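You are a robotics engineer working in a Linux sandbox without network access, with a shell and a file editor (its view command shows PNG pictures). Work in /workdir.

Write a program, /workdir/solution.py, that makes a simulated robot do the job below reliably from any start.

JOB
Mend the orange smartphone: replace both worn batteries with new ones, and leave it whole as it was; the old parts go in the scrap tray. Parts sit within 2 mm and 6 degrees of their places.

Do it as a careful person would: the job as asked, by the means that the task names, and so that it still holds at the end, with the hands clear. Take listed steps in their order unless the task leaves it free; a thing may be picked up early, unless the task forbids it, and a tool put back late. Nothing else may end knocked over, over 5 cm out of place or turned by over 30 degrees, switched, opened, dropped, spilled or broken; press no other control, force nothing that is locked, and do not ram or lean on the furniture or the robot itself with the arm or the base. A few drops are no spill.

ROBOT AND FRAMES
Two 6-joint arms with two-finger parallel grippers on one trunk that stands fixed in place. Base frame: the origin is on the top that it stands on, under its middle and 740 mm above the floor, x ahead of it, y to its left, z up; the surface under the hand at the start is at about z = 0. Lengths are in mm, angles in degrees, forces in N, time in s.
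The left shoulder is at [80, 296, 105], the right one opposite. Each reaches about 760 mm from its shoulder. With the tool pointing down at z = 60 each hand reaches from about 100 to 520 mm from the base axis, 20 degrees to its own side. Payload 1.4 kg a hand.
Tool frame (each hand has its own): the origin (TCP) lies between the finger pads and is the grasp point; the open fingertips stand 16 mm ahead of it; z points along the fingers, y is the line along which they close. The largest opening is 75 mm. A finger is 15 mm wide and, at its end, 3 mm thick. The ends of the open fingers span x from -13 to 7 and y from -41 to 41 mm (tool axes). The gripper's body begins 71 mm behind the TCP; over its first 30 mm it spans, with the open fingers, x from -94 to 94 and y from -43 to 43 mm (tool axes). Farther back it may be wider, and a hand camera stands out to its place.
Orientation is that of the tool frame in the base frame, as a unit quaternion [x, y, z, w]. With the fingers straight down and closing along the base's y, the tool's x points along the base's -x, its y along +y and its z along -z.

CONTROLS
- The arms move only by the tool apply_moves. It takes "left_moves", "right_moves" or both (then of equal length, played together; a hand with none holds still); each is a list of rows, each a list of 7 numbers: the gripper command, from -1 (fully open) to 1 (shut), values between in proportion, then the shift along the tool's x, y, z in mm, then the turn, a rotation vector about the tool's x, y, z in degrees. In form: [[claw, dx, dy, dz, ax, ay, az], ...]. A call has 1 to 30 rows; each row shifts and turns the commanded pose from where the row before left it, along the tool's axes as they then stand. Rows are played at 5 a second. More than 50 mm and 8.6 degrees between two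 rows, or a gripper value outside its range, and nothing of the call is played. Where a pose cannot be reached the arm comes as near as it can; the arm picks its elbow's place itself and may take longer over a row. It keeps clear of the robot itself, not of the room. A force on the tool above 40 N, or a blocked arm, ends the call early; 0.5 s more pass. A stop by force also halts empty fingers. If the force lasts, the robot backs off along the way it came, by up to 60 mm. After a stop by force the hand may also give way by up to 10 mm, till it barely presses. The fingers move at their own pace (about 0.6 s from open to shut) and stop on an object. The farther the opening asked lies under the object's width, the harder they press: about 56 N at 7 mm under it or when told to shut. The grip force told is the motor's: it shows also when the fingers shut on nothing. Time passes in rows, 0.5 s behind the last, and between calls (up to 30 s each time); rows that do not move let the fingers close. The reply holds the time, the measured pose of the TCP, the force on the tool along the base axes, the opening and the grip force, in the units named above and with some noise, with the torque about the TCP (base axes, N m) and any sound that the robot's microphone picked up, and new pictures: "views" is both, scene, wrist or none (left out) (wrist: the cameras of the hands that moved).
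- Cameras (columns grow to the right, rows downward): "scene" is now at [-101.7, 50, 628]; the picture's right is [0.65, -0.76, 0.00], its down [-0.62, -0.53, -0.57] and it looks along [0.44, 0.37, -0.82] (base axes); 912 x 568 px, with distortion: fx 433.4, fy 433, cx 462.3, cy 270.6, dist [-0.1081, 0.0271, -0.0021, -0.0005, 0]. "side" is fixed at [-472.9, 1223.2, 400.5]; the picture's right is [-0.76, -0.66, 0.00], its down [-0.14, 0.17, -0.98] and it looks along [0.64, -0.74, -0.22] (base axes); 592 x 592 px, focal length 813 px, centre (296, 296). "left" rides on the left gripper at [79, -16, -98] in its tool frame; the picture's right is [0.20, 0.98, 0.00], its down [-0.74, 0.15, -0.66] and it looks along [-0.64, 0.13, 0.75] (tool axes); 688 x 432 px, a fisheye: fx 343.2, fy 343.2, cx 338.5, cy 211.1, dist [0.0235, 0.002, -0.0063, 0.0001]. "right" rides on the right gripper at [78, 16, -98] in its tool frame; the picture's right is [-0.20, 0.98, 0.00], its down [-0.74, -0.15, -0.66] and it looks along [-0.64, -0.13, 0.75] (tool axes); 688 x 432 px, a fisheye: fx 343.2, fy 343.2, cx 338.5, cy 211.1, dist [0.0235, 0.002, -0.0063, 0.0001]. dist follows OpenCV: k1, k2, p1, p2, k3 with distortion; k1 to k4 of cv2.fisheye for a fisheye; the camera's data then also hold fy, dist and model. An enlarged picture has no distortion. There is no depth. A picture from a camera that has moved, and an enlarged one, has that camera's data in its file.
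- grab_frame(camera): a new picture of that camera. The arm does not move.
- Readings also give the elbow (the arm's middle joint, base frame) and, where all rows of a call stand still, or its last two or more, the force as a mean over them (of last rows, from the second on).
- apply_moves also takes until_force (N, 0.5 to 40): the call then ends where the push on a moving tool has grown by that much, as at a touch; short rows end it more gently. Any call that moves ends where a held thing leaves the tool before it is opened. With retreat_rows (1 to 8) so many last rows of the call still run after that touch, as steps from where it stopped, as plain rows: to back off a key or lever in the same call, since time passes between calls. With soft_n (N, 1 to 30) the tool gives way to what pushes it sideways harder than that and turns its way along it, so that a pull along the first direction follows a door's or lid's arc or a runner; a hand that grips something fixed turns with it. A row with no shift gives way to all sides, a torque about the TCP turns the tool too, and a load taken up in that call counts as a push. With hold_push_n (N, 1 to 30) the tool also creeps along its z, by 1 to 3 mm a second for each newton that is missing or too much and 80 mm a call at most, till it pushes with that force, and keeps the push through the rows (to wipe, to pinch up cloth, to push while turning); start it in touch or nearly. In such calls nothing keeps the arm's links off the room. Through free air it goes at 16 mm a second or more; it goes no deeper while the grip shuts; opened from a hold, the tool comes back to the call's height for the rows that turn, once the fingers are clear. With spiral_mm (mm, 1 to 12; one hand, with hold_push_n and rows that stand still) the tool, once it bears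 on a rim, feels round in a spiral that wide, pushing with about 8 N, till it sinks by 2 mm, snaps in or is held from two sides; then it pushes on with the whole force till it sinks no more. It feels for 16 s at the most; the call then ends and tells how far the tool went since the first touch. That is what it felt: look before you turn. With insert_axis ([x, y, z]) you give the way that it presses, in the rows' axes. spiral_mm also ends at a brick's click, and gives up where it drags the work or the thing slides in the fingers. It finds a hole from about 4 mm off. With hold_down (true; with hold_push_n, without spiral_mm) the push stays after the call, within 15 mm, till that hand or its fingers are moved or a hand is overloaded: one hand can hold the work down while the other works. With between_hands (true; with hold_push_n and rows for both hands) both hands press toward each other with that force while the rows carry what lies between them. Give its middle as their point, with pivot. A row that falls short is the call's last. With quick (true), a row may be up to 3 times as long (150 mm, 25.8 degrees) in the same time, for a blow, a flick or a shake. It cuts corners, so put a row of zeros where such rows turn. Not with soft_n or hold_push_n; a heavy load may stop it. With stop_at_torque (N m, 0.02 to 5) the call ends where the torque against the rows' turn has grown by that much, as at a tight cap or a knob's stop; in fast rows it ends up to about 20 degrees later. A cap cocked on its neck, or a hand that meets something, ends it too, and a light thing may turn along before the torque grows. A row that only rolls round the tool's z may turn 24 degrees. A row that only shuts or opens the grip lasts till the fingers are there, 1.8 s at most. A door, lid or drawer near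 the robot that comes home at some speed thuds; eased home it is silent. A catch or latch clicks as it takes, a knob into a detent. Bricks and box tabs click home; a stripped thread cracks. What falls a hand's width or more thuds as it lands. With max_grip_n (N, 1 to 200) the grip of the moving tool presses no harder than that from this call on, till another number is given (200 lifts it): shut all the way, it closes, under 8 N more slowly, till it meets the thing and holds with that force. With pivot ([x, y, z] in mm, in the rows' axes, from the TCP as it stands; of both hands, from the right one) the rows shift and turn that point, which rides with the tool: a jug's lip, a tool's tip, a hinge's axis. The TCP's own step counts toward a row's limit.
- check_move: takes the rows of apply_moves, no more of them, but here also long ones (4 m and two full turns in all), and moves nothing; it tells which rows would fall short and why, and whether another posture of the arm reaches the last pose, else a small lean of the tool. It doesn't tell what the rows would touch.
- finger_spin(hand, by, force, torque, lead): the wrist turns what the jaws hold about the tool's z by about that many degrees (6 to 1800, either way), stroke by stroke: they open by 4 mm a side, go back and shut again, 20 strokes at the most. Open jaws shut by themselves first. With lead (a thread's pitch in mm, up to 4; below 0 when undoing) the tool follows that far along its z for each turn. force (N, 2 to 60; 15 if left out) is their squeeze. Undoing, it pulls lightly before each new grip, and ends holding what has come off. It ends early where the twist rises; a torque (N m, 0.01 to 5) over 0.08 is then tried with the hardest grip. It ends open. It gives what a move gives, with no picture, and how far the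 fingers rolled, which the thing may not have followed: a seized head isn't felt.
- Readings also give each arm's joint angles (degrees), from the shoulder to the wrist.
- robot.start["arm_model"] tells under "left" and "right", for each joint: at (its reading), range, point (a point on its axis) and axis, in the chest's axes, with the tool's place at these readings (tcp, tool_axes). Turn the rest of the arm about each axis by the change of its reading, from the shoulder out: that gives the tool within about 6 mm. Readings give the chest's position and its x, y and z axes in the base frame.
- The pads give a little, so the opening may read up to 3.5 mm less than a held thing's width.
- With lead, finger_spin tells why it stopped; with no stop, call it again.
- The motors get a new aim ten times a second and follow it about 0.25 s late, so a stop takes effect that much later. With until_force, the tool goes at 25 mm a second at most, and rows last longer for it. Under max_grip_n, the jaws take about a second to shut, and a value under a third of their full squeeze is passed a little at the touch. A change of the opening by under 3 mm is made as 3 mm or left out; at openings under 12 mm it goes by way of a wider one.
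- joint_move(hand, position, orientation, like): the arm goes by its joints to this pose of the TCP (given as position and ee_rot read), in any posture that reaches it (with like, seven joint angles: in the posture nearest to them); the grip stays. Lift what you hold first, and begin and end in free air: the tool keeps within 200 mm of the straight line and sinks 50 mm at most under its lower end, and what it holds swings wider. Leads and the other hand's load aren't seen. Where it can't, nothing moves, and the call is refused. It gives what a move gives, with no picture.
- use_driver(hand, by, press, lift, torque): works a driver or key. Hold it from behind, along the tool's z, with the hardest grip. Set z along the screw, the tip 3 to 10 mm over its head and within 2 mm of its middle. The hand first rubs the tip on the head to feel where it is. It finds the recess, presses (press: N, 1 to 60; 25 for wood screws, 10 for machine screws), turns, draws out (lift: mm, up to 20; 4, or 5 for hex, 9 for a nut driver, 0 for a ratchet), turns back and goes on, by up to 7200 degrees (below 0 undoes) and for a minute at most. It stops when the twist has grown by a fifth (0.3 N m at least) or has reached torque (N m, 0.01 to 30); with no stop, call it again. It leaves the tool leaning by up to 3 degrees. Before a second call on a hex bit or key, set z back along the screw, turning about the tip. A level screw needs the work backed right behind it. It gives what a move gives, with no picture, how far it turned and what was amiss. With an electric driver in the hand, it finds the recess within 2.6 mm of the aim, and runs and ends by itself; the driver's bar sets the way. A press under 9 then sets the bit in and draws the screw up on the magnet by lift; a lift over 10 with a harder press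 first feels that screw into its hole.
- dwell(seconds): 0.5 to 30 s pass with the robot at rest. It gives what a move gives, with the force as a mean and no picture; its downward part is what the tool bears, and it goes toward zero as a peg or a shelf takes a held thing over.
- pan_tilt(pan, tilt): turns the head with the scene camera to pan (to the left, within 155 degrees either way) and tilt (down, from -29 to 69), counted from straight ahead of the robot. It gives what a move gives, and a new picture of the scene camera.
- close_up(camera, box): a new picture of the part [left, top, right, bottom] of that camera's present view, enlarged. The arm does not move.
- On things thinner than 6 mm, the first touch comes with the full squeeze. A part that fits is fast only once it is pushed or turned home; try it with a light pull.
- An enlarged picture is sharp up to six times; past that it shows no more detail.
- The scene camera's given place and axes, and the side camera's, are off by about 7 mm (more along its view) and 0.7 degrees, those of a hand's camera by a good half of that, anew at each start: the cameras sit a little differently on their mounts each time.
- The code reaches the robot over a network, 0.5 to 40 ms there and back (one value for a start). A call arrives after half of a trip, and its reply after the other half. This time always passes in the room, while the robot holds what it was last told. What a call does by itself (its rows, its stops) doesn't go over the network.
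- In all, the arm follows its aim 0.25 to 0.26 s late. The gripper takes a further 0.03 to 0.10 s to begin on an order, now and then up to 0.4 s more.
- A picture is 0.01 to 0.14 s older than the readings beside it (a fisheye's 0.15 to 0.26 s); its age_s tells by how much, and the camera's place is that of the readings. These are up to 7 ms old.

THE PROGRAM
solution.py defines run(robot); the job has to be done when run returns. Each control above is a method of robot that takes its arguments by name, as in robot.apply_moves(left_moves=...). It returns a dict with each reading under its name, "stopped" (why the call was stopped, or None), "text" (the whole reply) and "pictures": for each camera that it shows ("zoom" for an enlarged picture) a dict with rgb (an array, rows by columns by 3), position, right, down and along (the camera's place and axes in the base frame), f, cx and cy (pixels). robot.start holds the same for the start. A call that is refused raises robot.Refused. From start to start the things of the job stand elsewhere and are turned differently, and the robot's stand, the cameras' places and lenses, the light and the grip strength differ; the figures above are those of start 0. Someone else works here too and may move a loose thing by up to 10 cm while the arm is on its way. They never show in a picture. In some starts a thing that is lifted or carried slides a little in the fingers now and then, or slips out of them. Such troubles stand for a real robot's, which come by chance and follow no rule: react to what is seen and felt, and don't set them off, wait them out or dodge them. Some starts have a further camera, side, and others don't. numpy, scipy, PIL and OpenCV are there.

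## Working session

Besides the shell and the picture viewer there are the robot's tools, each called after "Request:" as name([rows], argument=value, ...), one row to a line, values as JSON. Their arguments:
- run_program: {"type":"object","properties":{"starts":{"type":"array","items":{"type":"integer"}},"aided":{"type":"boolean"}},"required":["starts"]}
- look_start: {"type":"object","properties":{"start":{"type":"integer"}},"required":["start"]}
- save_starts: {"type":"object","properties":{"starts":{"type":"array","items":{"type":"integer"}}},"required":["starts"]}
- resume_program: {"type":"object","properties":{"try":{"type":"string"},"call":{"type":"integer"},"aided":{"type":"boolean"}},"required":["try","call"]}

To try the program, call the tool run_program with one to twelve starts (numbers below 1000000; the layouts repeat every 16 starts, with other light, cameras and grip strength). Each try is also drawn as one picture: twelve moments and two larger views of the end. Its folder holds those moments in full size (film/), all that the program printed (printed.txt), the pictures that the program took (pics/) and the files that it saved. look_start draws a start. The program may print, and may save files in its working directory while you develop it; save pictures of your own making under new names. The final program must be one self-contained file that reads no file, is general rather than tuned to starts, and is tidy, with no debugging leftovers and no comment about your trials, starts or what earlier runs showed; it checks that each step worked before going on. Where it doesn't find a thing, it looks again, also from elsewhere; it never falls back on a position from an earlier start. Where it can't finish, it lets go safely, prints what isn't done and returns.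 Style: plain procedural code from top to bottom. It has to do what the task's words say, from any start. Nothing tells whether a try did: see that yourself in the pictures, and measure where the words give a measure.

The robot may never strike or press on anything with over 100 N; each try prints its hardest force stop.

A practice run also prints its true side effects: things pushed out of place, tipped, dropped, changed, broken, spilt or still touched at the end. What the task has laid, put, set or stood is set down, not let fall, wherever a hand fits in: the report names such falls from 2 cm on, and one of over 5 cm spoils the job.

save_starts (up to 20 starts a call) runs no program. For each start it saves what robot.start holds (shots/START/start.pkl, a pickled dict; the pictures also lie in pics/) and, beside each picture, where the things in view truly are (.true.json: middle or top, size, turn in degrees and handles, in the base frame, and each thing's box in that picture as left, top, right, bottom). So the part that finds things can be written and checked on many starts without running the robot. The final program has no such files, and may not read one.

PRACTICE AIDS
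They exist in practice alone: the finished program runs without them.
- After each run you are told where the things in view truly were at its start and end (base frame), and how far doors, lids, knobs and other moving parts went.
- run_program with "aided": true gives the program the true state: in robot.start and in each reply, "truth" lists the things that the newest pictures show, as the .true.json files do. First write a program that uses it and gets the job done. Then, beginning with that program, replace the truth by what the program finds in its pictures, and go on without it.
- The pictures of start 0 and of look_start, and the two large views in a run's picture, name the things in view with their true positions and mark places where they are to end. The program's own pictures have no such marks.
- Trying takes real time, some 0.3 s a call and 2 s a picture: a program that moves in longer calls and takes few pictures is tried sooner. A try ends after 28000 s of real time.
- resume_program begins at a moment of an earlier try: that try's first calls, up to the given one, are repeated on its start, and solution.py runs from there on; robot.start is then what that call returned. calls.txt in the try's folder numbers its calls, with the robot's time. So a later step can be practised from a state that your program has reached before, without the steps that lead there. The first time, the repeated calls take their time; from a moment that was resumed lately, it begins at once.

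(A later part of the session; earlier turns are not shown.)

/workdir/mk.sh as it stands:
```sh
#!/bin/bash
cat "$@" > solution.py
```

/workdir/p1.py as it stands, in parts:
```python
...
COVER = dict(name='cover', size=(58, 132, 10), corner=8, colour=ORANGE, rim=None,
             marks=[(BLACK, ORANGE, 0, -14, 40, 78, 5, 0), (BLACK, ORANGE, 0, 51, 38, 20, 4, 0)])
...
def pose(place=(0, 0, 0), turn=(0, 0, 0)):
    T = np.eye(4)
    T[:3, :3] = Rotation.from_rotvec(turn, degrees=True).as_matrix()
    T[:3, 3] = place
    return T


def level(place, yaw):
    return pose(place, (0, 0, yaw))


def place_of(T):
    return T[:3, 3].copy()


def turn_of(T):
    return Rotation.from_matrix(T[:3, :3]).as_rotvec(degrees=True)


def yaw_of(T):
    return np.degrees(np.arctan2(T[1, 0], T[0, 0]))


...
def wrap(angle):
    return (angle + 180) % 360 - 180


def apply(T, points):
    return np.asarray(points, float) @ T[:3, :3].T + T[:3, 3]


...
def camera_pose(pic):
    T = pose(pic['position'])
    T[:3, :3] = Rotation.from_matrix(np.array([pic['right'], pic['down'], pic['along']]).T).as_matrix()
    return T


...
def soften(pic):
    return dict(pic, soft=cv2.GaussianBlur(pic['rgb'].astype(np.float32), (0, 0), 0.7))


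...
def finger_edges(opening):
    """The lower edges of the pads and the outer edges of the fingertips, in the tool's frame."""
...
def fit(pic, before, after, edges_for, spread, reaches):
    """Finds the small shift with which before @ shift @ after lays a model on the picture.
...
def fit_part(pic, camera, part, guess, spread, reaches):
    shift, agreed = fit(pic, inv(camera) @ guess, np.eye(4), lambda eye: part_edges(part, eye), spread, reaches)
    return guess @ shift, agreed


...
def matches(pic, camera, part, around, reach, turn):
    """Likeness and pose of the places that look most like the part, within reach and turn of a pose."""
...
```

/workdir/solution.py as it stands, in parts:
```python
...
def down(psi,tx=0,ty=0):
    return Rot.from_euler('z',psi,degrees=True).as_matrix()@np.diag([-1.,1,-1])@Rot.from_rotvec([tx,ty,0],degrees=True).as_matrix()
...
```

View /workdir/tmp/a.png

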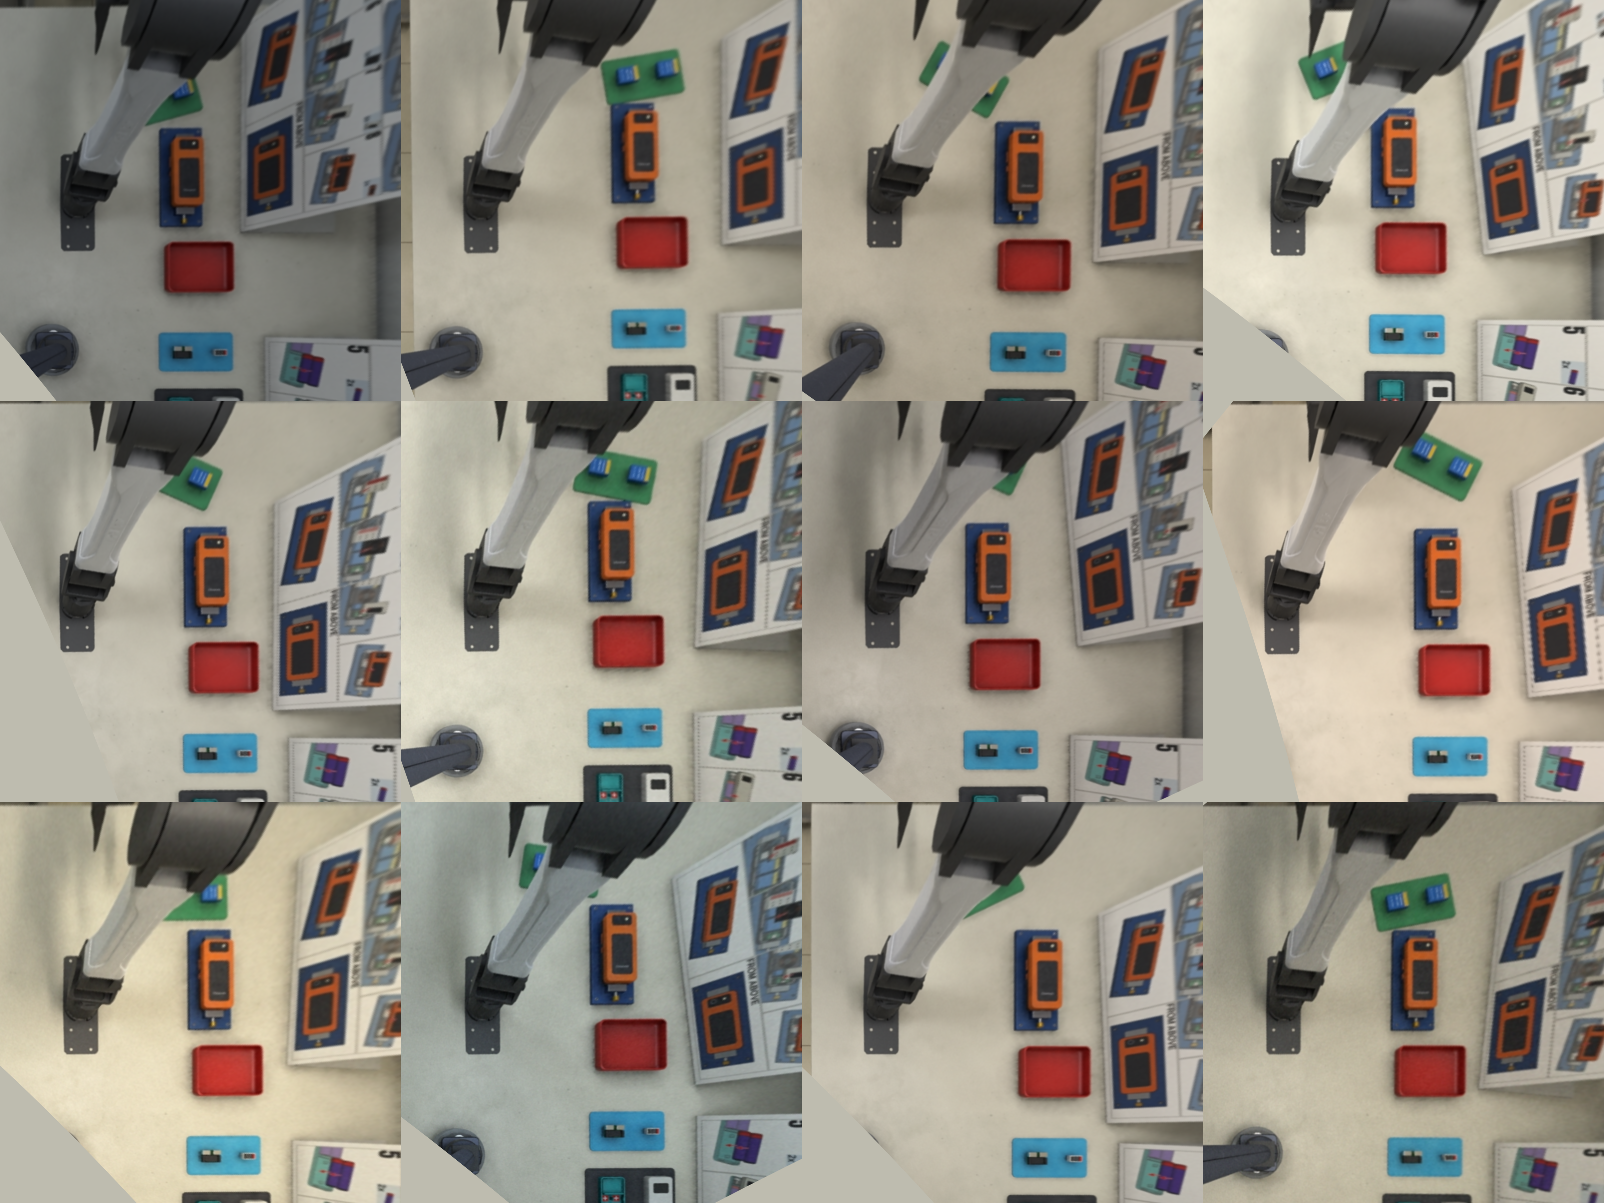

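```bash
cd /workdir && cat > p2.py <<'E'


# ---------------------------------------------------------------- the arm

# The hand's frame lies between the fingertips, z up, x along the closing line; the camera looks along its y.
TIP = pose((0.75, 0, 16), np.array([180, -180, 0]) / np.sqrt(2))
NEAR_VIEW, WIDE_VIEW = [180, 0, 500, 320], [128, 0, 560, 432]
S = SimpleNamespace()


class Setback(Exception):
    """A step did not work."""


def remember(reply):
    S.read = pose(reply['left_position'], Rotation.from_quat(reply['left_ee_rot']).as_rotvec(degrees=True)) @ TIP
    S.width = reply['left_gripper_width']
    S.reply = reply
    return reply


def polar(place):
    """Distance and direction of a place from the arm's upright axis."""
    x, y = place[:2] - S.axis
    return np.hypot(x, y), np.degrees(np.arctan2(y, x))


def from_polar(radius, direction, height):
    return np.r_[S.axis + apply(level((0, 0, 0), direction), (radius, 0, 0))[:2], height]


def slant_at(T):
    """The error of the read orientation, which turns with the arm."""
    swing = level((0, 0, 0), polar(place_of(T))[1])[:3, :3]
    return swing @ S.slant @ swing.T


def hand():
    """Where the hand truly is: the reading, put right by what the camera last showed."""
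    T = pose(place_of(S.read) + S.offset)
    T[:3, :3] = slant_at(S.read) @ S.read[:3, :3]
    return T


def as_read(T):
    read = pose(place_of(T) - S.offset)
    read[:3, :3] = slant_at(read).T @ T[:3, :3]
    return read


def correct_hand(T):
    swing = level((0, 0, 0), polar(place_of(S.read))[1])[:3, :3]
    S.offset = place_of(T) - place_of(S.read)
    S.slant = swing.T @ T[:3, :3] @ S.read[:3, :3].T @ swing


def shifted(T, by):
    return pose(by) @ T


def follow(path, **options):
    """Plays one row for each hand pose of the path."""
    tools = [S.read @ inv(TIP)] + [as_read(T) @ inv(TIP) for T in path]
    steps = [inv(a) @ b for a, b in zip(tools, tools[1:])]
    rows = [[float(v) for v in (1 - S.opening / 37.5, *place_of(step), *turn_of(step))] for step in steps]
    for first in range(0, len(rows), 30):
        remember(S.robot.apply_moves(left_moves=rows[first:first + 30], **options))
        note('move', len(rows), options, S.reply['stopped'], 'F', S.reply['left_wrist_force'], 'w', S.width, 'hand', rel6(hand()), 'err', dif6(hand(), path[-1]), sound())  # DEV
        if S.reply['stopped']:
            break
    return S.reply['stopped']


def line(start, goal, stride):
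    turn = turn_of(inv(start) @ goal)
    shift = place_of(goal) - place_of(start)
    count = int(max(norm(shift) / stride, norm(turn) / 6)) + 1
    return [shifted(start, shift * i / count) @ pose(turn=turn * i / count) for i in range(1, count + 1)]


def within_reach(T):
    """Leans a hand pose outward where the wrist could not bend far enough to point straight down."""
    radius, direction = polar(place_of(T))
    for lean in np.arange(0, 40, 1.0):
        wrist = np.array([radius - 18, T[2, 3] - 105]) + 256 * np.array([-np.sin(np.radians(lean)), np.cos(np.radians(lean))])
        span = norm(wrist)
        bend = np.arccos(np.clip((span ** 2 + 252 ** 2 - 264 ** 2) / (2 * span * 252), -1, 1))
        if np.degrees(np.arctan2(wrist[1], wrist[0]) - bend) - lean < 5:
            break
    leaning = pose(turn=apply(level((0, 0, 0), direction), (0, -lean, 0))) @ T
    leaning[:3, 3] = T[:3, 3]
    return leaning


def roll_of(T):
    """The angle of the last wrist joint for a hand pose."""
    return wrap(yaw_of(T) + 90 - polar(place_of(T))[1])


def swing(goal):
    """Moves the hand on an arc about the arm's axis, so that it stays within its reach and its roll."""
    start = hand()
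    a, b = (np.array([*polar(place_of(T)), T[2, 3], roll_of(T)]) for T in (start, goal))
    count = int(max(abs(b - a) / [25, min(1400 / max(a[0], b[0]), 6), 25, 12])) + 1
    corners = [start]
    for i in range(1, count):
        radius, direction, height, roll = a + (b - a) * i / count
        corners.append(within_reach(level(from_polar(radius, direction, height), roll + direction - 90)))
    corners.append(goal)
    return follow([T for here, there in zip(corners, corners[1:]) for T in line(here, there, 40)], until_force=None)


def look(box=NEAR_VIEW):
    """A picture from the hand's camera."""
    S.pic = soften(S.robot.close_up(camera='left', box=box)['pictures']['zoom'])
    S.npic += 1  # DEV
    return S.pic


def camera():
    return hand() @ S.mount


def see_plate(spread=(2, 2, 2, 0.4, 0.4, 0.4), reaches=(20, 8, 4)):
    """Puts the hand's pose right from the clamp plate in the last picture."""
    shift, agreed = fit(S.pic, inv(S.mount), inv(hand()) @ S.phone, plate_edges, spread, reaches)
    if agreed > 0.25:
        correct_hand(hand() @ inv(shift))
    note('plate pic', S.npic, round(agreed, 2), 'hand', rel6(hand()), 'jump', six(inv(shift)), 'sd', fit.dbg[3])  # DEV
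    return agreed > 0.25
E
sed -i 's/, until_force=None)/)/' p2.py
cat > dv.py <<'E'


np.set_printoptions(precision=2, suppress=True, linewidth=220)
TRACE = []
S.npic = 0
def six(T): return np.r_[place_of(T), turn_of(T)]
def rel6(T): return six(inv(S.phone) @ T) if hasattr(S, 'phone') else six(T)
def dif6(A, B): return np.r_[place_of(A) - place_of(B), turn_of(A @ inv(B))]
def sound():
    return [l for l in S.reply['text'].replace('. ', '\n').split('\n') if 'sound' in l or 'click' in l or 'thud' in l] or ''
def note(*a):
    with open('trace.txt', 'a') as f: print(f"[{S.reply['clock']}]", *a, file=f)
E
cat > e3.py <<'E'


def begin(robot):
    S.robot = robot
    remember(robot.start)
    S.axis = np.array(robot.start['arm_model']['left']['point'][0][:2]) + robot.start['chest position'][:2]
    S.offset, S.slant, S.opening = np.zeros(3), np.eye(3), 75
    S.mount = inv(S.read) @ camera_pose(robot.start['pictures']['left'])
    r, a = polar(place_of(hand()))
    swing(level(from_polar(230, a, 110), yaw_of(hand())))
    swing(level(from_polar(230, 80, 110), 80))
    look()
    eye = pose(place_of(S.mount))
    shift, ok = fit(S.pic, inv(S.mount) @ eye, inv(eye) @ inv(TIP), lambda e: finger_edges(S.width), (4, 4, 4, .3, .3, .3), (48, 24, 12, 6, 3))
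    S.mount = eye @ inv(shift) @ inv(eye) @ S.mount
    note('mount', six(shift), ok)
    pic = soften(robot.grab_frame(camera='scene')['pictures']['scene'])
    cover = SimpleNamespace(**COVER)
    T = matches(pic, camera_pose(pic), cover, pose((330, 330, 34)), 150, 12)[0][1]
    swing(T @ pose((0, 0, 55)))
    look()
    T = matches(S.pic, camera(), cover, T, 50, 12)[0][1]
    T, ok = fit_part(S.pic, camera(), cover, T, (5, 5, 10, 4, 4, 4), (30, 15, 6, 3))
    S.phone = level((*T[:2, 3], 0), 0)
    correct_hand(S.phone @ pose((0, 0, 34)) @ inv(T) @ hand())
    note('cover', six(T), ok)
    see_plate()


def dither(goal, amp, n):
    return [shifted(goal, amp * (1 - i / n) * np.array([np.cos(i * 2.1), np.cos(i * 2.1 + 1), 0.6 * np.sin(i * 2.1)])) for i in range(n + 1)]


def run(robot):
    begin(robot)
    goal = S.phone @ pose((0, -11, 32))
    for rep in range(2):
        for mode in 'ABC':
            swing(S.phone @ pose((-100, (-60, 60)[rep], 55)))
            swing(shifted(goal, (0, 0, 20)))
            look(); see_plate()
            follow(line(hand(), shifted(goal, (0, 0, 12 if mode == 'C' else 0)), 4))
            for i in range(7):
                look(); see_plate()
                g = shifted(goal, (0, 0, max(12 - 2 * i, 0))) if mode == 'C' else goal
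                note('RES', mode, i, dif6(hand(), g), 'read', place_of(S.read))
                if i == 6: break
                if mode == 'A': follow([goal, goal])
                if mode == 'B': follow(dither(goal, 3, 9) + [goal])
                if mode == 'C': follow(line(hand(), shifted(g, (0, 0, -2)), 1.2))
            h = hand()
            follow(line(h, shifted(h, (0, 0, -5)), 1.2))
            look(); see_plate()
            note('RES', mode, 'drop', dif6(hand(), shifted(h, (0, 0, -5))))
            follow(line(hand(), shifted(goal, (0, 0, 25)), 8))
E
./mk.sh p1.py p2.py dv.py e3.py; python3 -c "
from solution import *
print(TIP)"
```

```text
[[ 0.   -1.   -0.    0.75]
 [-1.    0.   -0.    0.  ]
 [ 0.    0.   -1.   16.  ]
 [ 0.    0.    0.    1.  ]]
```

Request:
run_program(starts=[0,6,8,10], aided=true)

```text
start 0: the program ran to its end; ended at 122 s after 127 calls; force stops 0; side effects: none; picture: runs/010_start0/film.png
truly, at the start (base frame, mm): blue battery middle [269.0, 522.0, 14.0], turned -75.0 degrees; blue battery middle [191.0, 501.0, 14.0], turned -75.0 degrees; phone cover middle [269.0, 348.0, 29.0], turned -90.0 degrees; scrap tray top [299.0, 163.0, 4.0], turned -90.0 degrees; power bank cover middle [354.0, -188.0, 10.0], turned -90.0 degrees; scrap tray middle [299.0, 163.0, 11.0], turned -90.0 degrees; power bank leaflet middle [533.0, -188.0, 133.0], turned -90.0 degrees; black work mat middle [304.0, -188.0, 2.0], turned -90.0 degrees; power bank case middle [262.0, -188.0, 10.0], turned -90.0 degrees; orange phone leaflet middle [488.0, 445.0, 133.0], turned -91.0 degrees; charge display middle [339.0, -8.0, 14.0], turned -90.0 degrees; small parts mat middle [299.0, -8.0, 5.0], turned -90.0 degrees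; charger board middle [265.0, -8.0, 14.0], turned -90.0 degrees; green parts mat middle [230.0, 511.0, 5.0], turned -75.0 degrees
truly, at the end (base frame, mm): blue battery middle [269.0, 522.0, 14.0], turned -75.0 degrees; blue battery middle [191.0, 501.0, 14.0], turned -75.0 degrees; phone cover middle [269.0, 348.0, 29.0], turned -90.0 degrees; scrap tray top [299.0, 163.0, 4.0], turned -90.0 degrees; power bank cover middle [354.0, -188.0, 10.0], turned -90.0 degrees; power bank leaflet middle [533.0, -188.0, 133.0], turned -90.0 degrees; black work mat middle [304.0, -188.0, 2.0], turned -90.0 degrees; scrap tray middle [299.0, 163.0, 11.0], turned -90.0 degrees; green parts mat middle [230.0, 511.0, 5.0], turned -75.0 degrees; power bank case middle [262.0, -188.0, 10.0], turned -90.0 degrees; orange phone leaflet middle [488.0, 445.0, 133.0], turned -91.0 degrees; charge display middle [339.0, -8.0, 14.0], turned -90.0 degrees; small parts mat middle [299.0, -8.0, 5.0], turned -90.0 degrees; charger board middle [265.0, -8.0, 14.0], turned -90.0 degrees

start 6: the program ran to its end; ended at 123 s after 127 calls; force stops 0; side effects: none; picture: runs/010_start6/film.png
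truly, at the start (base frame, mm): blue battery middle [373.0, 546.0, 14.0], turned -101.0 degrees; blue battery middle [294.0, 561.0, 14.0], turned -101.0 degrees; phone cover middle [319.0, 398.0, 29.0], turned -90.0 degrees; scrap tray top [349.0, 213.0, 4.0], turned -90.0 degrees; power bank cover middle [404.0, -138.0, 10.0], turned -90.0 degrees; green parts mat middle [334.0, 553.0, 5.0], turned -101.0 degrees; black work mat middle [354.0, -138.0, 2.0], turned -90.0 degrees; power bank case middle [312.0, -138.0, 10.0], turned -90.0 degrees; power bank leaflet middle [583.0, -138.0, 133.0], turned -90.0 degrees; charge display middle [389.0, 42.0, 14.0], turned -90.0 degrees; small parts mat middle [349.0, 42.0, 5.0], turned -90.0 degrees; charger board middle [315.0, 42.0, 14.0], turned -90.0 degrees
truly, at the end (base frame, mm): blue battery middle [373.0, 546.0, 14.0], turned -101.0 degrees; blue battery middle [294.0, 561.0, 14.0], turned -101.0 degrees; phone cover middle [319.0, 398.0, 29.0], turned -90.0 degrees; scrap tray top [349.0, 213.0, 4.0], turned -90.0 degrees; green parts mat middle [334.0, 553.0, 5.0], turned -101.0 degrees; scrap tray middle [349.0, 213.0, 11.0], turned -90.0 degrees; power bank cover middle [404.0, -138.0, 10.0], turned -90.0 degrees; black work mat middle [354.0, -138.0, 2.0], turned -90.0 degrees; power bank case middle [312.0, -138.0, 10.0], turned -90.0 degrees; power bank leaflet middle [583.0, -138.0, 133.0], turned -90.0 degrees; orange phone leaflet middle [595.0, 409.0, 133.0], turned -93.0 degrees; charger board middle [315.0, 42.0, 14.0], turned -90.0 degrees; small parts mat middle [349.0, 42.0, 5.0], turned -90.0 degrees; charge display middle [389.0, 42.0, 14.0], turned -90.0 degrees

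start 8: the program ran to its end; ended at 121 s after 127 calls; force stops 0; side effects: none; picture: runs/010_start8/film.png
truly, at the start (base frame, mm): blue battery middle [412.0, 562.0, 14.0], turned -117.0 degrees; blue battery middle [340.0, 599.0, 14.0], turned -117.0 degrees; phone cover middle [369.0, 348.0, 29.0], turned -90.0 degrees; scrap tray top [399.0, 163.0, 4.0], turned -90.0 degrees; black work mat middle [404.0, -188.0, 2.0], turned -90.0 degrees; scrap tray middle [399.0, 163.0, 11.0], turned -90.0 degrees; power bank cover middle [454.0, -188.0, 10.0], turned -90.0 degrees; power bank case middle [362.0, -188.0, 10.0], turned -90.0 degrees; orange phone leaflet middle [634.0, 327.0, 133.0], turned -86.0 degrees; power bank leaflet middle [633.0, -188.0, 133.0], turned -90.0 degrees; green parts mat middle [376.0, 581.0, 5.0], turned -117.0 degrees; charger board middle [365.0, -8.0, 14.0], turned -90.0 degrees; charge display middle [439.0, -8.0, 14.0], turned -90.0 degrees; small parts mat middle [399.0, -8.0, 5.0], turned -90.0 degrees
truly, at the end (base frame, mm): blue battery middle [412.0, 562.0, 14.0], turned -117.0 degrees; blue battery middle [340.0, 599.0, 14.0], turned -117.0 degrees; phone cover middle [369.0, 348.0, 29.0], turned -90.0 degrees; scrap tray top [399.0, 163.0, 4.0], turned -90.0 degrees; black work mat middle [404.0, -188.0, 2.0], turned -90.0 degrees; power bank cover middle [454.0, -188.0, 10.0], turned -90.0 degrees; power bank case middle [362.0, -188.0, 10.0], turned -90.0 degrees; scrap tray middle [399.0, 163.0, 11.0], turned -90.0 degrees; green parts mat middle [376.0, 581.0, 5.0], turned -117.0 degrees; orange phone leaflet middle [634.0, 327.0, 133.0], turned -86.0 degrees; power bank leaflet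 middle [633.0, -188.0, 133.0], turned -90.0 degrees; charger board middle [365.0, -8.0, 14.0], turned -90.0 degrees; charge display middle [439.0, -8.0, 14.0], turned -90.0 degrees; small parts mat middle [399.0, -8.0, 5.0], turned -90.0 degrees

start 10: the program ran to its end; ended at 121 s after 127 calls; force stops 0; side effects: none; picture: runs/010_start10/film.png
truly, at the start (base frame, mm): blue battery middle [260.0, 566.0, 14.0], turned -99.0 degrees; blue battery middle [181.0, 578.0, 14.0], turned -99.0 degrees; phone cover middle [319.0, 398.0, 29.0], turned -90.0 degrees; scrap tray top [349.0, 213.0, 4.0], turned -90.0 degrees; scrap tray middle [349.0, 213.0, 11.0], turned -90.0 degrees; orange phone leaflet middle [558.0, 354.0, 133.0], turned -84.0 degrees; power bank cover middle [404.0, -138.0, 10.0], turned -90.0 degrees; black work mat middle [354.0, -138.0, 2.0], turned -90.0 degrees; power bank case middle [312.0, -138.0, 10.0], turned -90.0 degrees; power bank leaflet middle [583.0, -138.0, 133.0], turned -90.0 degrees; charge display middle [389.0, 42.0, 14.0], turned -90.0 degrees; small parts mat middle [349.0, 42.0, 5.0], turned -90.0 degrees; charger board middle [315.0, 42.0, 14.0], turned -90.0 degrees; green parts mat middle [221.0, 572.0, 5.0], turned -99.0 degrees
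truly, at the end (base frame, mm): blue battery middle [260.0, 566.0, 14.0], turned -99.0 degrees; blue battery middle [181.0, 578.0, 14.0], turned -99.0 degrees; phone cover middle [319.0, 398.0, 29.0], turned -90.0 degrees; scrap tray top [349.0, 213.0, 4.0], turned -90.0 degrees; scrap tray middle [349.0, 213.0, 11.0], turned -90.0 degrees; power bank cover middle [404.0, -138.0, 10.0], turned -90.0 degrees; black work mat middle [354.0, -138.0, 2.0], turned -90.0 degrees; green parts mat middle [221.0, 572.0, 5.0], turned -99.0 degrees; power bank case middle [312.0, -138.0, 10.0], turned -90.0 degrees; orange phone leaflet middle [558.0, 354.0, 133.0], turned -84.0 degrees; power bank leaflet middle [583.0, -138.0, 133.0], turned -90.0 degrees; charger board middle [315.0, 42.0, 14.0], turned -90.0 degrees; small parts mat middle [349.0, 42.0, 5.0], turned -90.0 degrees; charge display middle [389.0, 42.0, 14.0], turned -90.0 degrees
```

```bash
cd /workdir; head -12 runs/010_start8/trace.txt | cut -c1-230; for s in 0 6 8 10; do echo start $s; grep RES runs/010_start$s/trace.txt | tr -d '[]' | awk '{ if ($4=="0") printf "%s: ",$3; printf "(%4.1f %4.1f %4.1f|%4.1f) ",$5,$6,$7,$10; if ($4=="drop") print "" }'; done; grep plate runs/010_start0/trace.txt | sed -n 2,12p | cut -c1-200
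```

```text
[1.6] move 5 {} None F [0.6, 0.0, 0.3] w 75.1 hand [289.26 295.84 109.81  -0.72   0.36 -90.11] err [-0.63 -1.8  -0.19 -0.23  0.69 -0.12] 
[8.1] move 42 {} None F [0.9, 0.6, -0.1] w 75.1 hand [187.86 496.37 110.9    0.25  -0.74  30.67] err [ 88.02 -30.33   0.9    0.68  -0.42 -49.33] 
[11.0] move 42 {} None F [0.7, 1.2, 1.3] w 75.1 hand [101.8  529.41 108.61  -0.26  -0.62  79.56] err [ 1.96  2.71 -1.39  0.18 -0.59 -0.44] 
[11.0] mount [-4.29  2.97  0.34  0.01 -0.13  0.2 ] 0.875
[15.2] move 16 {} None F [-0.9, -0.9, -0.5] w 75.1 hand [368.76 348.95  90.5    0.    -0.16   1.13] err [-0.24  0.95  1.5   0.   -0.16  1.13] 
[15.2] cover [375.99 348.55  35.8    2.25  -5.4   -3.89] 1.0
[15.2] plate pic 2 0.59 hand [-2.19  1.72 89.17 -2.01  5.14  4.98] jump [-0.11 -0.51  0.05  0.18 -0.14 -0.05] sd [0.31 0.64 0.17 0.19 0.2  0.05]
[16.8] move 5 {} None F [0.2, 0.6, 0.1] w 75.1 hand [-100.    -56.5    54.62   -0.2     0.55   -0.37] err [ 0.    3.5  -0.38 -0.2   0.55 -0.37] 
[18.4] move 5 {} None F [-0.9, -0.2, -0.3] w 75.1 hand [  0.53 -14.08  53.14  -0.16  -0.8   -0.27] err [ 0.53 -3.08  1.14 -0.16 -0.8  -0.27] 
[18.4] plate pic 3 0.61 hand [ -2.58 -14.48  51.14  -0.15  -0.75  -2.14] jump [-3.13 -0.4  -1.96 -0.    0.05 -1.87] sd [0.22 0.1  0.11 0.1  0.22 0.03]
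[20.0] move 5 {} None F [0.5, -0.3, -0.1] w 75.1 hand [  0.48 -11.68  34.03   0.11  -0.16  -0.62] err [ 0.48 -0.68  2.03  0.11 -0.16 -0.62] 
[20.0] plate pic 4 0.59 hand [ 4.94 -9.13 34.69  0.   -0.16 -0.6 ] jump [ 4.44  2.6   0.64 -0.11  0.    0.02] sd [0.14 0.08 0.12 0.09 0.23 0.03]
start 0
A: ( 8.0  3.4  2.0|-0.4) ( 0.4  0.8 -2.3|-0.1) ( 0.0  0.7 -0.9|-0.0) (-0.3  0.2  0.2| 0.2) (-1.7 -0.3 -0.1| 0.2) ( 0.9  0.7  0.7| 0.3) ( 0.5 -1.2  0.2|-0.2) ( 0.4  0.1  2.2|-0.0) 
B: ( 7.3  4.7  3.1| 0.1) (-0.5  1.4 -2.9| 0.3) ( 1.1 -0.1 -0.0|-0.4) ( 0.5 -0.4  0.6| 0.1) (-0.5 -0.3 -0.3| 0.3) ( 0.2  0.1 -0.2|-0.1) ( 0.1  0.5  0.6|-0.2) ( 1.0  0.4  1.8| 0.1) 
C: ( 5.1  4.4  0.4| 0.1) ( 2.1  3.0  0.5| 0.1) ( 0.3  0.1  0.4| 0.1) ( 1.1 -0.3  0.3|-0.1) (-0.6 -1.1  0.1|-0.1) (-0.5 -1.0  0.0|-0.2) ( 0.5  0.8  0.3|-0.1) ( 0.5  0.2  0.2| 0.0) 
A: ( 5.4 -3.8  2.5|-0.1) ( 0.8 -2.5 -1.9|-0.2) ( 0.8  0.2  0.2|-0.2) ( 0.5  0.7  0.1| 0.0) ( 0.7  0.7  0.3| 0.1) (-0.5  0.3 -0.2| 0.1) (-0.8  0.1 -0.1| 0.1) (-0.5 -0.2  1.4|-0.0) 
B: ( 6.7 -5.5  3.2| 0.2) ( 0.1 -2.1 -2.6|-0.1) ( 0.7  0.4  0.2| 0.0) (-0.4 -0.1  0.0| 0.0) (-0.3  0.1 -0.1|-0.0) ( 0.8  0.1  0.4|-0.2) (-0.1  0.6 -0.1| 0.2) ( 0.7  0.2  2.4| 0.0) 
C: ( 6.2 -2.9  2.5| 0.2) ( 0.6 -2.2 -1.6|-0.0) ( 0.4 -0.9  0.1|-0.0) ( 0.1  0.8  0.3| 0.1) (-0.5  1.0  0.2|-0.1) (-0.8  1.0  0.0|-0.3) ( 0.7  0.3  0.5|-0.1) (-0.4 -0.1 -0.2| 0.0) 
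start 6
A: ( 6.3  6.2  3.1| 0.1) (-1.0  2.6 -3.7| 0.4) (-0.3 -0.1 -2.2|-0.1) ( 0.2 -0.9 -0.3|-0.2) ( 0.3 -0.8  0.3|-0.2) ( 0.5 -0.6  0.8|-0.1) ( 0.1  0.0  0.7| 0.3) ( 0.7  0.3  4.5| 0.0) 
B: ( 6.0  2.4 -0.4|-0.2) ( 1.6  3.9 -1.7| 0.1) ( 0.4  2.3 -0.2| 0.5) (-0.4 -1.3  0.0|-0.0) ( 1.3 -0.9 -0.2|-0.1) (-0.5 -0.7  0.6|-0.3) (-0.3  0.8 -0.2|-0.0) ( 1.1  0.5  2.4| 0.1) 
C: ( 5.5  2.8 -1.2|-0.2) ( 2.1  2.3 -1.6| 0.1) ( 0.1  1.4  1.1| 0.2) (-1.4  0.5  1.2| 0.4) ( 0.4 -0.3  1.2| 0.1) (-0.2 -0.6 -0.7|-0.1) (-0.8 -0.8 -0.8|-0.2) ( 1.3  0.6  1.4| 0.0) 
A: ( 4.6  4.2  2.9| 0.1) (-0.1 -0.1 -4.0| 0.0) (-0.3 -0.9 -2.4| 0.1) ( 0.9 -0.3  0.9| 0.0) ( 0.8 -0.3  0.9|-0.1) ( 0.3 -0.3  1.1|-0.2) (-0.8 -0.3  0.1|-0.2) ( 0.3  0.2  1.2|-0.0) 
B: ( 6.1 -4.4  1.9| 0.2) ( 0.6 -2.5 -3.7|-0.5) (-0.5  0.9  0.8| 0.1) (-0.1  0.8  0.5| 0.5) ( 0.7  0.3  0.6|-0.1) ( 0.3 -1.0 -0.7|-0.2) ( 0.7 -0.8  0.5|-0.1) ( 0.3  0.4  2.0|-0.0) 
C: ( 5.1 -3.8  0.7| 0.3) ( 1.7 -4.7 -2.5|-0.4) (-1.0  1.7 -0.4| 0.1) (-1.2  1.6 -0.2| 0.1) (-0.2  1.5  0.5| 0.2) ( 1.0  1.0  1.8|-0.0) (-0.5 -1.6 -0.2|-0.3) (-0.3 -0.6 -0.6| 0.0) 
start 8
A: ( 4.9  1.9  2.7|-0.6) (-1.1  0.3 -4.5| 0.3) (-0.4  0.4 -0.4| 0.4) (-0.4  0.4 -0.4| 0.4) (-0.5  0.5 -0.3| 0.1) (-0.4  0.5 -0.2| 0.1) (-0.3  0.5 -0.2| 0.1) ( 2.9  0.7  4.6|-0.0) 
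B: ( 3.6  1.6  2.3| 0.2) ( 1.0  2.1 -2.6|-0.1) (-0.0  0.7  0.2|-0.1) (-0.1 -0.2 -0.2|-0.1) (-0.3 -0.3 -0.1| 0.0) ( 0.3 -0.2  0.5| 0.1) (-0.7  0.4 -0.2| 0.1) ( 0.3  0.1  2.7|-0.0) 
C: (-2.3  0.1  1.3| 0.1) ( 0.7  2.2  0.6| 0.2) ( 0.1  1.4 -2.0|-0.0) ( 0.4  0.0 -0.6|-0.3) ( 0.2 -0.2  0.2| 0.1) ( 0.4 -0.3  0.1| 0.1) (-0.1 -1.0  0.4|-0.1) ( 0.9 -0.1  2.1|-0.1) 
A: ( 4.7 -2.7  1.7|-0.2) ( 0.4 -4.2 -3.6|-0.3) ( 0.0  1.1 -0.6|-0.2) (-0.0  1.0 -0.3| 0.3) (-0.7  0.6 -0.4| 0.2) ( 0.2  0.3  1.1|-0.0) ( 0.2  0.3  1.1|-0.0) ( 0.5 -0.0  1.8|-0.0) 
B: ( 4.0 -5.0  2.4| 0.2) ( 0.9 -2.2 -2.8|-0.5) (-0.4  0.3 -1.0|-0.0) (-0.1  0.4  0.3| 0.1) (-0.3  0.1 -0.2| 0.2) ( 0.3 -0.1  0.3| 0.2) (-0.6 -0.6 -0.1| 0.2) ( 0.8  0.2  2.2|-0.0) 
C: ( 2.2 -4.6  0.2|-0.2) ( 3.0 -3.5  0.1|-0.3) ( 0.2  0.4 -1.9| 0.2) ( 0.2  0.4  0.1| 0.2) (-0.2  0.5  0.1|-0.1) (-0.4  0.5 -0.4|-0.1) (-0.0  0.6  1.6|-0.0) ( 1.1  0.3  2.1| 0.0) 
start 10
A: ( 5.0  3.0  3.6| 0.1) (-0.4  0.1 -2.4| 0.1) ( 0.0  0.0 -1.4| 0.2) (-0.3 -0.1 -0.8| 0.2) (-0.1  0.0  0.6|-0.0) (-0.1  0.0  0.6|-0.0) (-0.1 -0.0  0.6|-0.0) ( 1.6  0.8  2.2| 0.0) 
B: ( 4.5  1.7  2.2|-0.2) (-0.1 -0.2 -2.2| 0.3) (-1.1  1.2 -0.1|-0.1) ( 0.5 -0.0  0.0| 0.0) (-0.9 -0.7  0.1|-0.0) ( 1.3  0.4 -0.1| 0.0) (-0.1 -0.4  0.2| 0.0) ( 1.0  0.5  2.6|-0.0) 
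C: ( 1.4  1.6  1.1| 0.1) ( 2.7  0.7  2.0| 0.1) ( 0.3 -1.2 -1.4| 0.1) (-0.3 -1.3 -0.3|-0.1) (-0.5 -1.4 -0.5|-0.2) (-0.2 -1.1  0.9|-0.2) ( 0.7  0.6  0.7|-0.0) ( 1.0  1.1  1.8| 0.1) 
A: ( 3.9 -1.7  2.0|-0.2) (-1.2 -2.8 -4.1|-0.2) (-0.9  0.3 -2.5| 0.3) ( 0.1  0.7 -0.2| 0.1) ( 0.2  0.9  0.7| 0.2) ( 0.2  0.6  0.9| 0.0) (-0.1  0.1  1.0|-0.0) ( 0.8  0.3  1.9|-0.0) 
B: ( 5.6 -1.3  0.3|-0.1) ( 0.2 -2.7 -3.1|-0.1) ( 0.4 -1.5  0.6|-0.0) ( 0.1 -0.0  0.0|-0.1) (-0.1  0.2 -0.8|-0.0) (-0.2  0.2  0.9| 0.0) ( 0.2 -0.4 -0.9| 0.2) ( 0.5  0.2  2.6| 0.0) 
C: ( 3.0 -2.3  1.8| 0.1) ( 0.9 -2.4 -0.3|-0.4) (-0.0 -1.5  0.2|-0.1) ( 0.6 -0.3 -0.2| 0.0) (-0.1  1.2 -1.8| 0.1) (-0.7  1.1 -0.5| 0.1) (-1.1  0.8 -0.8| 0.2) ( 1.2  0.6  2.3|-0.0) 
[17.6] plate pic 3 0.69 hand [ -8.19 -18.79  50.69  -0.24   0.53  -0.84] jump [-3.74 -5.34  0.29 -0.01  0.   -0.82] sd [0.12 0.05 0.09 0.06 0.13 0.03]
[19.4] plate pic 4 0.51 hand [ 7.95 -7.64 33.99  0.09 -0.32 -0.39] jump [ 3.75  1.84  0.37 -0.13  0.09 -0.19] sd [0.08 0.05 0.09 0.08 0.13 0.03]
[20.4] plate pic 5 0.63 hand [  0.36 -10.18  29.73  -0.11   0.22  -0.12] jump [ 0.6   0.56 -1.16  0.12 -0.1   0.1 ] sd [0.08 0.04 0.08 0.07 0.14 0.03]
[21.4] plate pic 6 0.62 hand [  0.01 -10.32  31.08  -0.03  -0.09  -0.04] jump [ 0.03  0.19 -0.95 -0.18  0.42 -0.07] sd [0.09 0.04 0.08 0.07 0.14 0.03]
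[22.4] plate pic 7 0.64 hand [ -0.33 -10.79  32.23   0.08  -0.41   0.23] jump [-0.34  0.22  0.74  0.1  -0.32  0.11] sd [0.09 0.04 0.08 0.07 0.14 0.03]
[23.4] plate pic 8 0.62 hand [ -1.7  -11.3   31.85  -0.12  -0.04   0.24] jump [-0.45  0.26 -0.48  0.05 -0.03  0.17] sd [0.09 0.04 0.07 0.07 0.14 0.03]
[24.4] plate pic 9 0.67 hand [  0.89 -10.35  32.74  -0.05  -0.12   0.29] jump [ 0.37  0.32  0.89 -0.01  0.01  0.06] sd [0.08 0.04 0.08 0.07 0.13 0.03]
[25.4] plate pic 10 0.7 hand [  0.48 -12.2   32.2   -0.16   0.43  -0.2 ] jump [ 0.08 -0.11  0.16  0.06 -0.1  -0.02] sd [0.08 0.03 0.08 0.07 0.13 0.03]
[27.0] plate pic 11 0.69 hand [  0.93 -12.08  29.41  -0.14   0.35  -0.22] jump [-0.08 -0.11  0.01 -0.06  0.   -0.01] sd [0.07 0.03 0.07 0.06 0.13 0.03]
[31.2] plate pic 12 0.68 hand [-10.38 -17.97  50.81  -0.23   0.4   -0.19] jump [-5.78 -5.07 -0.16 -0.01 -0.03 -0.13] sd [0.12 0.05 0.09 0.06 0.13 0.03]
[33.0] plate pic 13 0.52 hand [ 7.27 -6.28 35.06 -0.04 -0.01  0.11] jump [ 5.19  2.99  0.34 -0.03  0.12 -0.18] sd [0.08 0.06 0.09 0.07 0.13 0.03]
```

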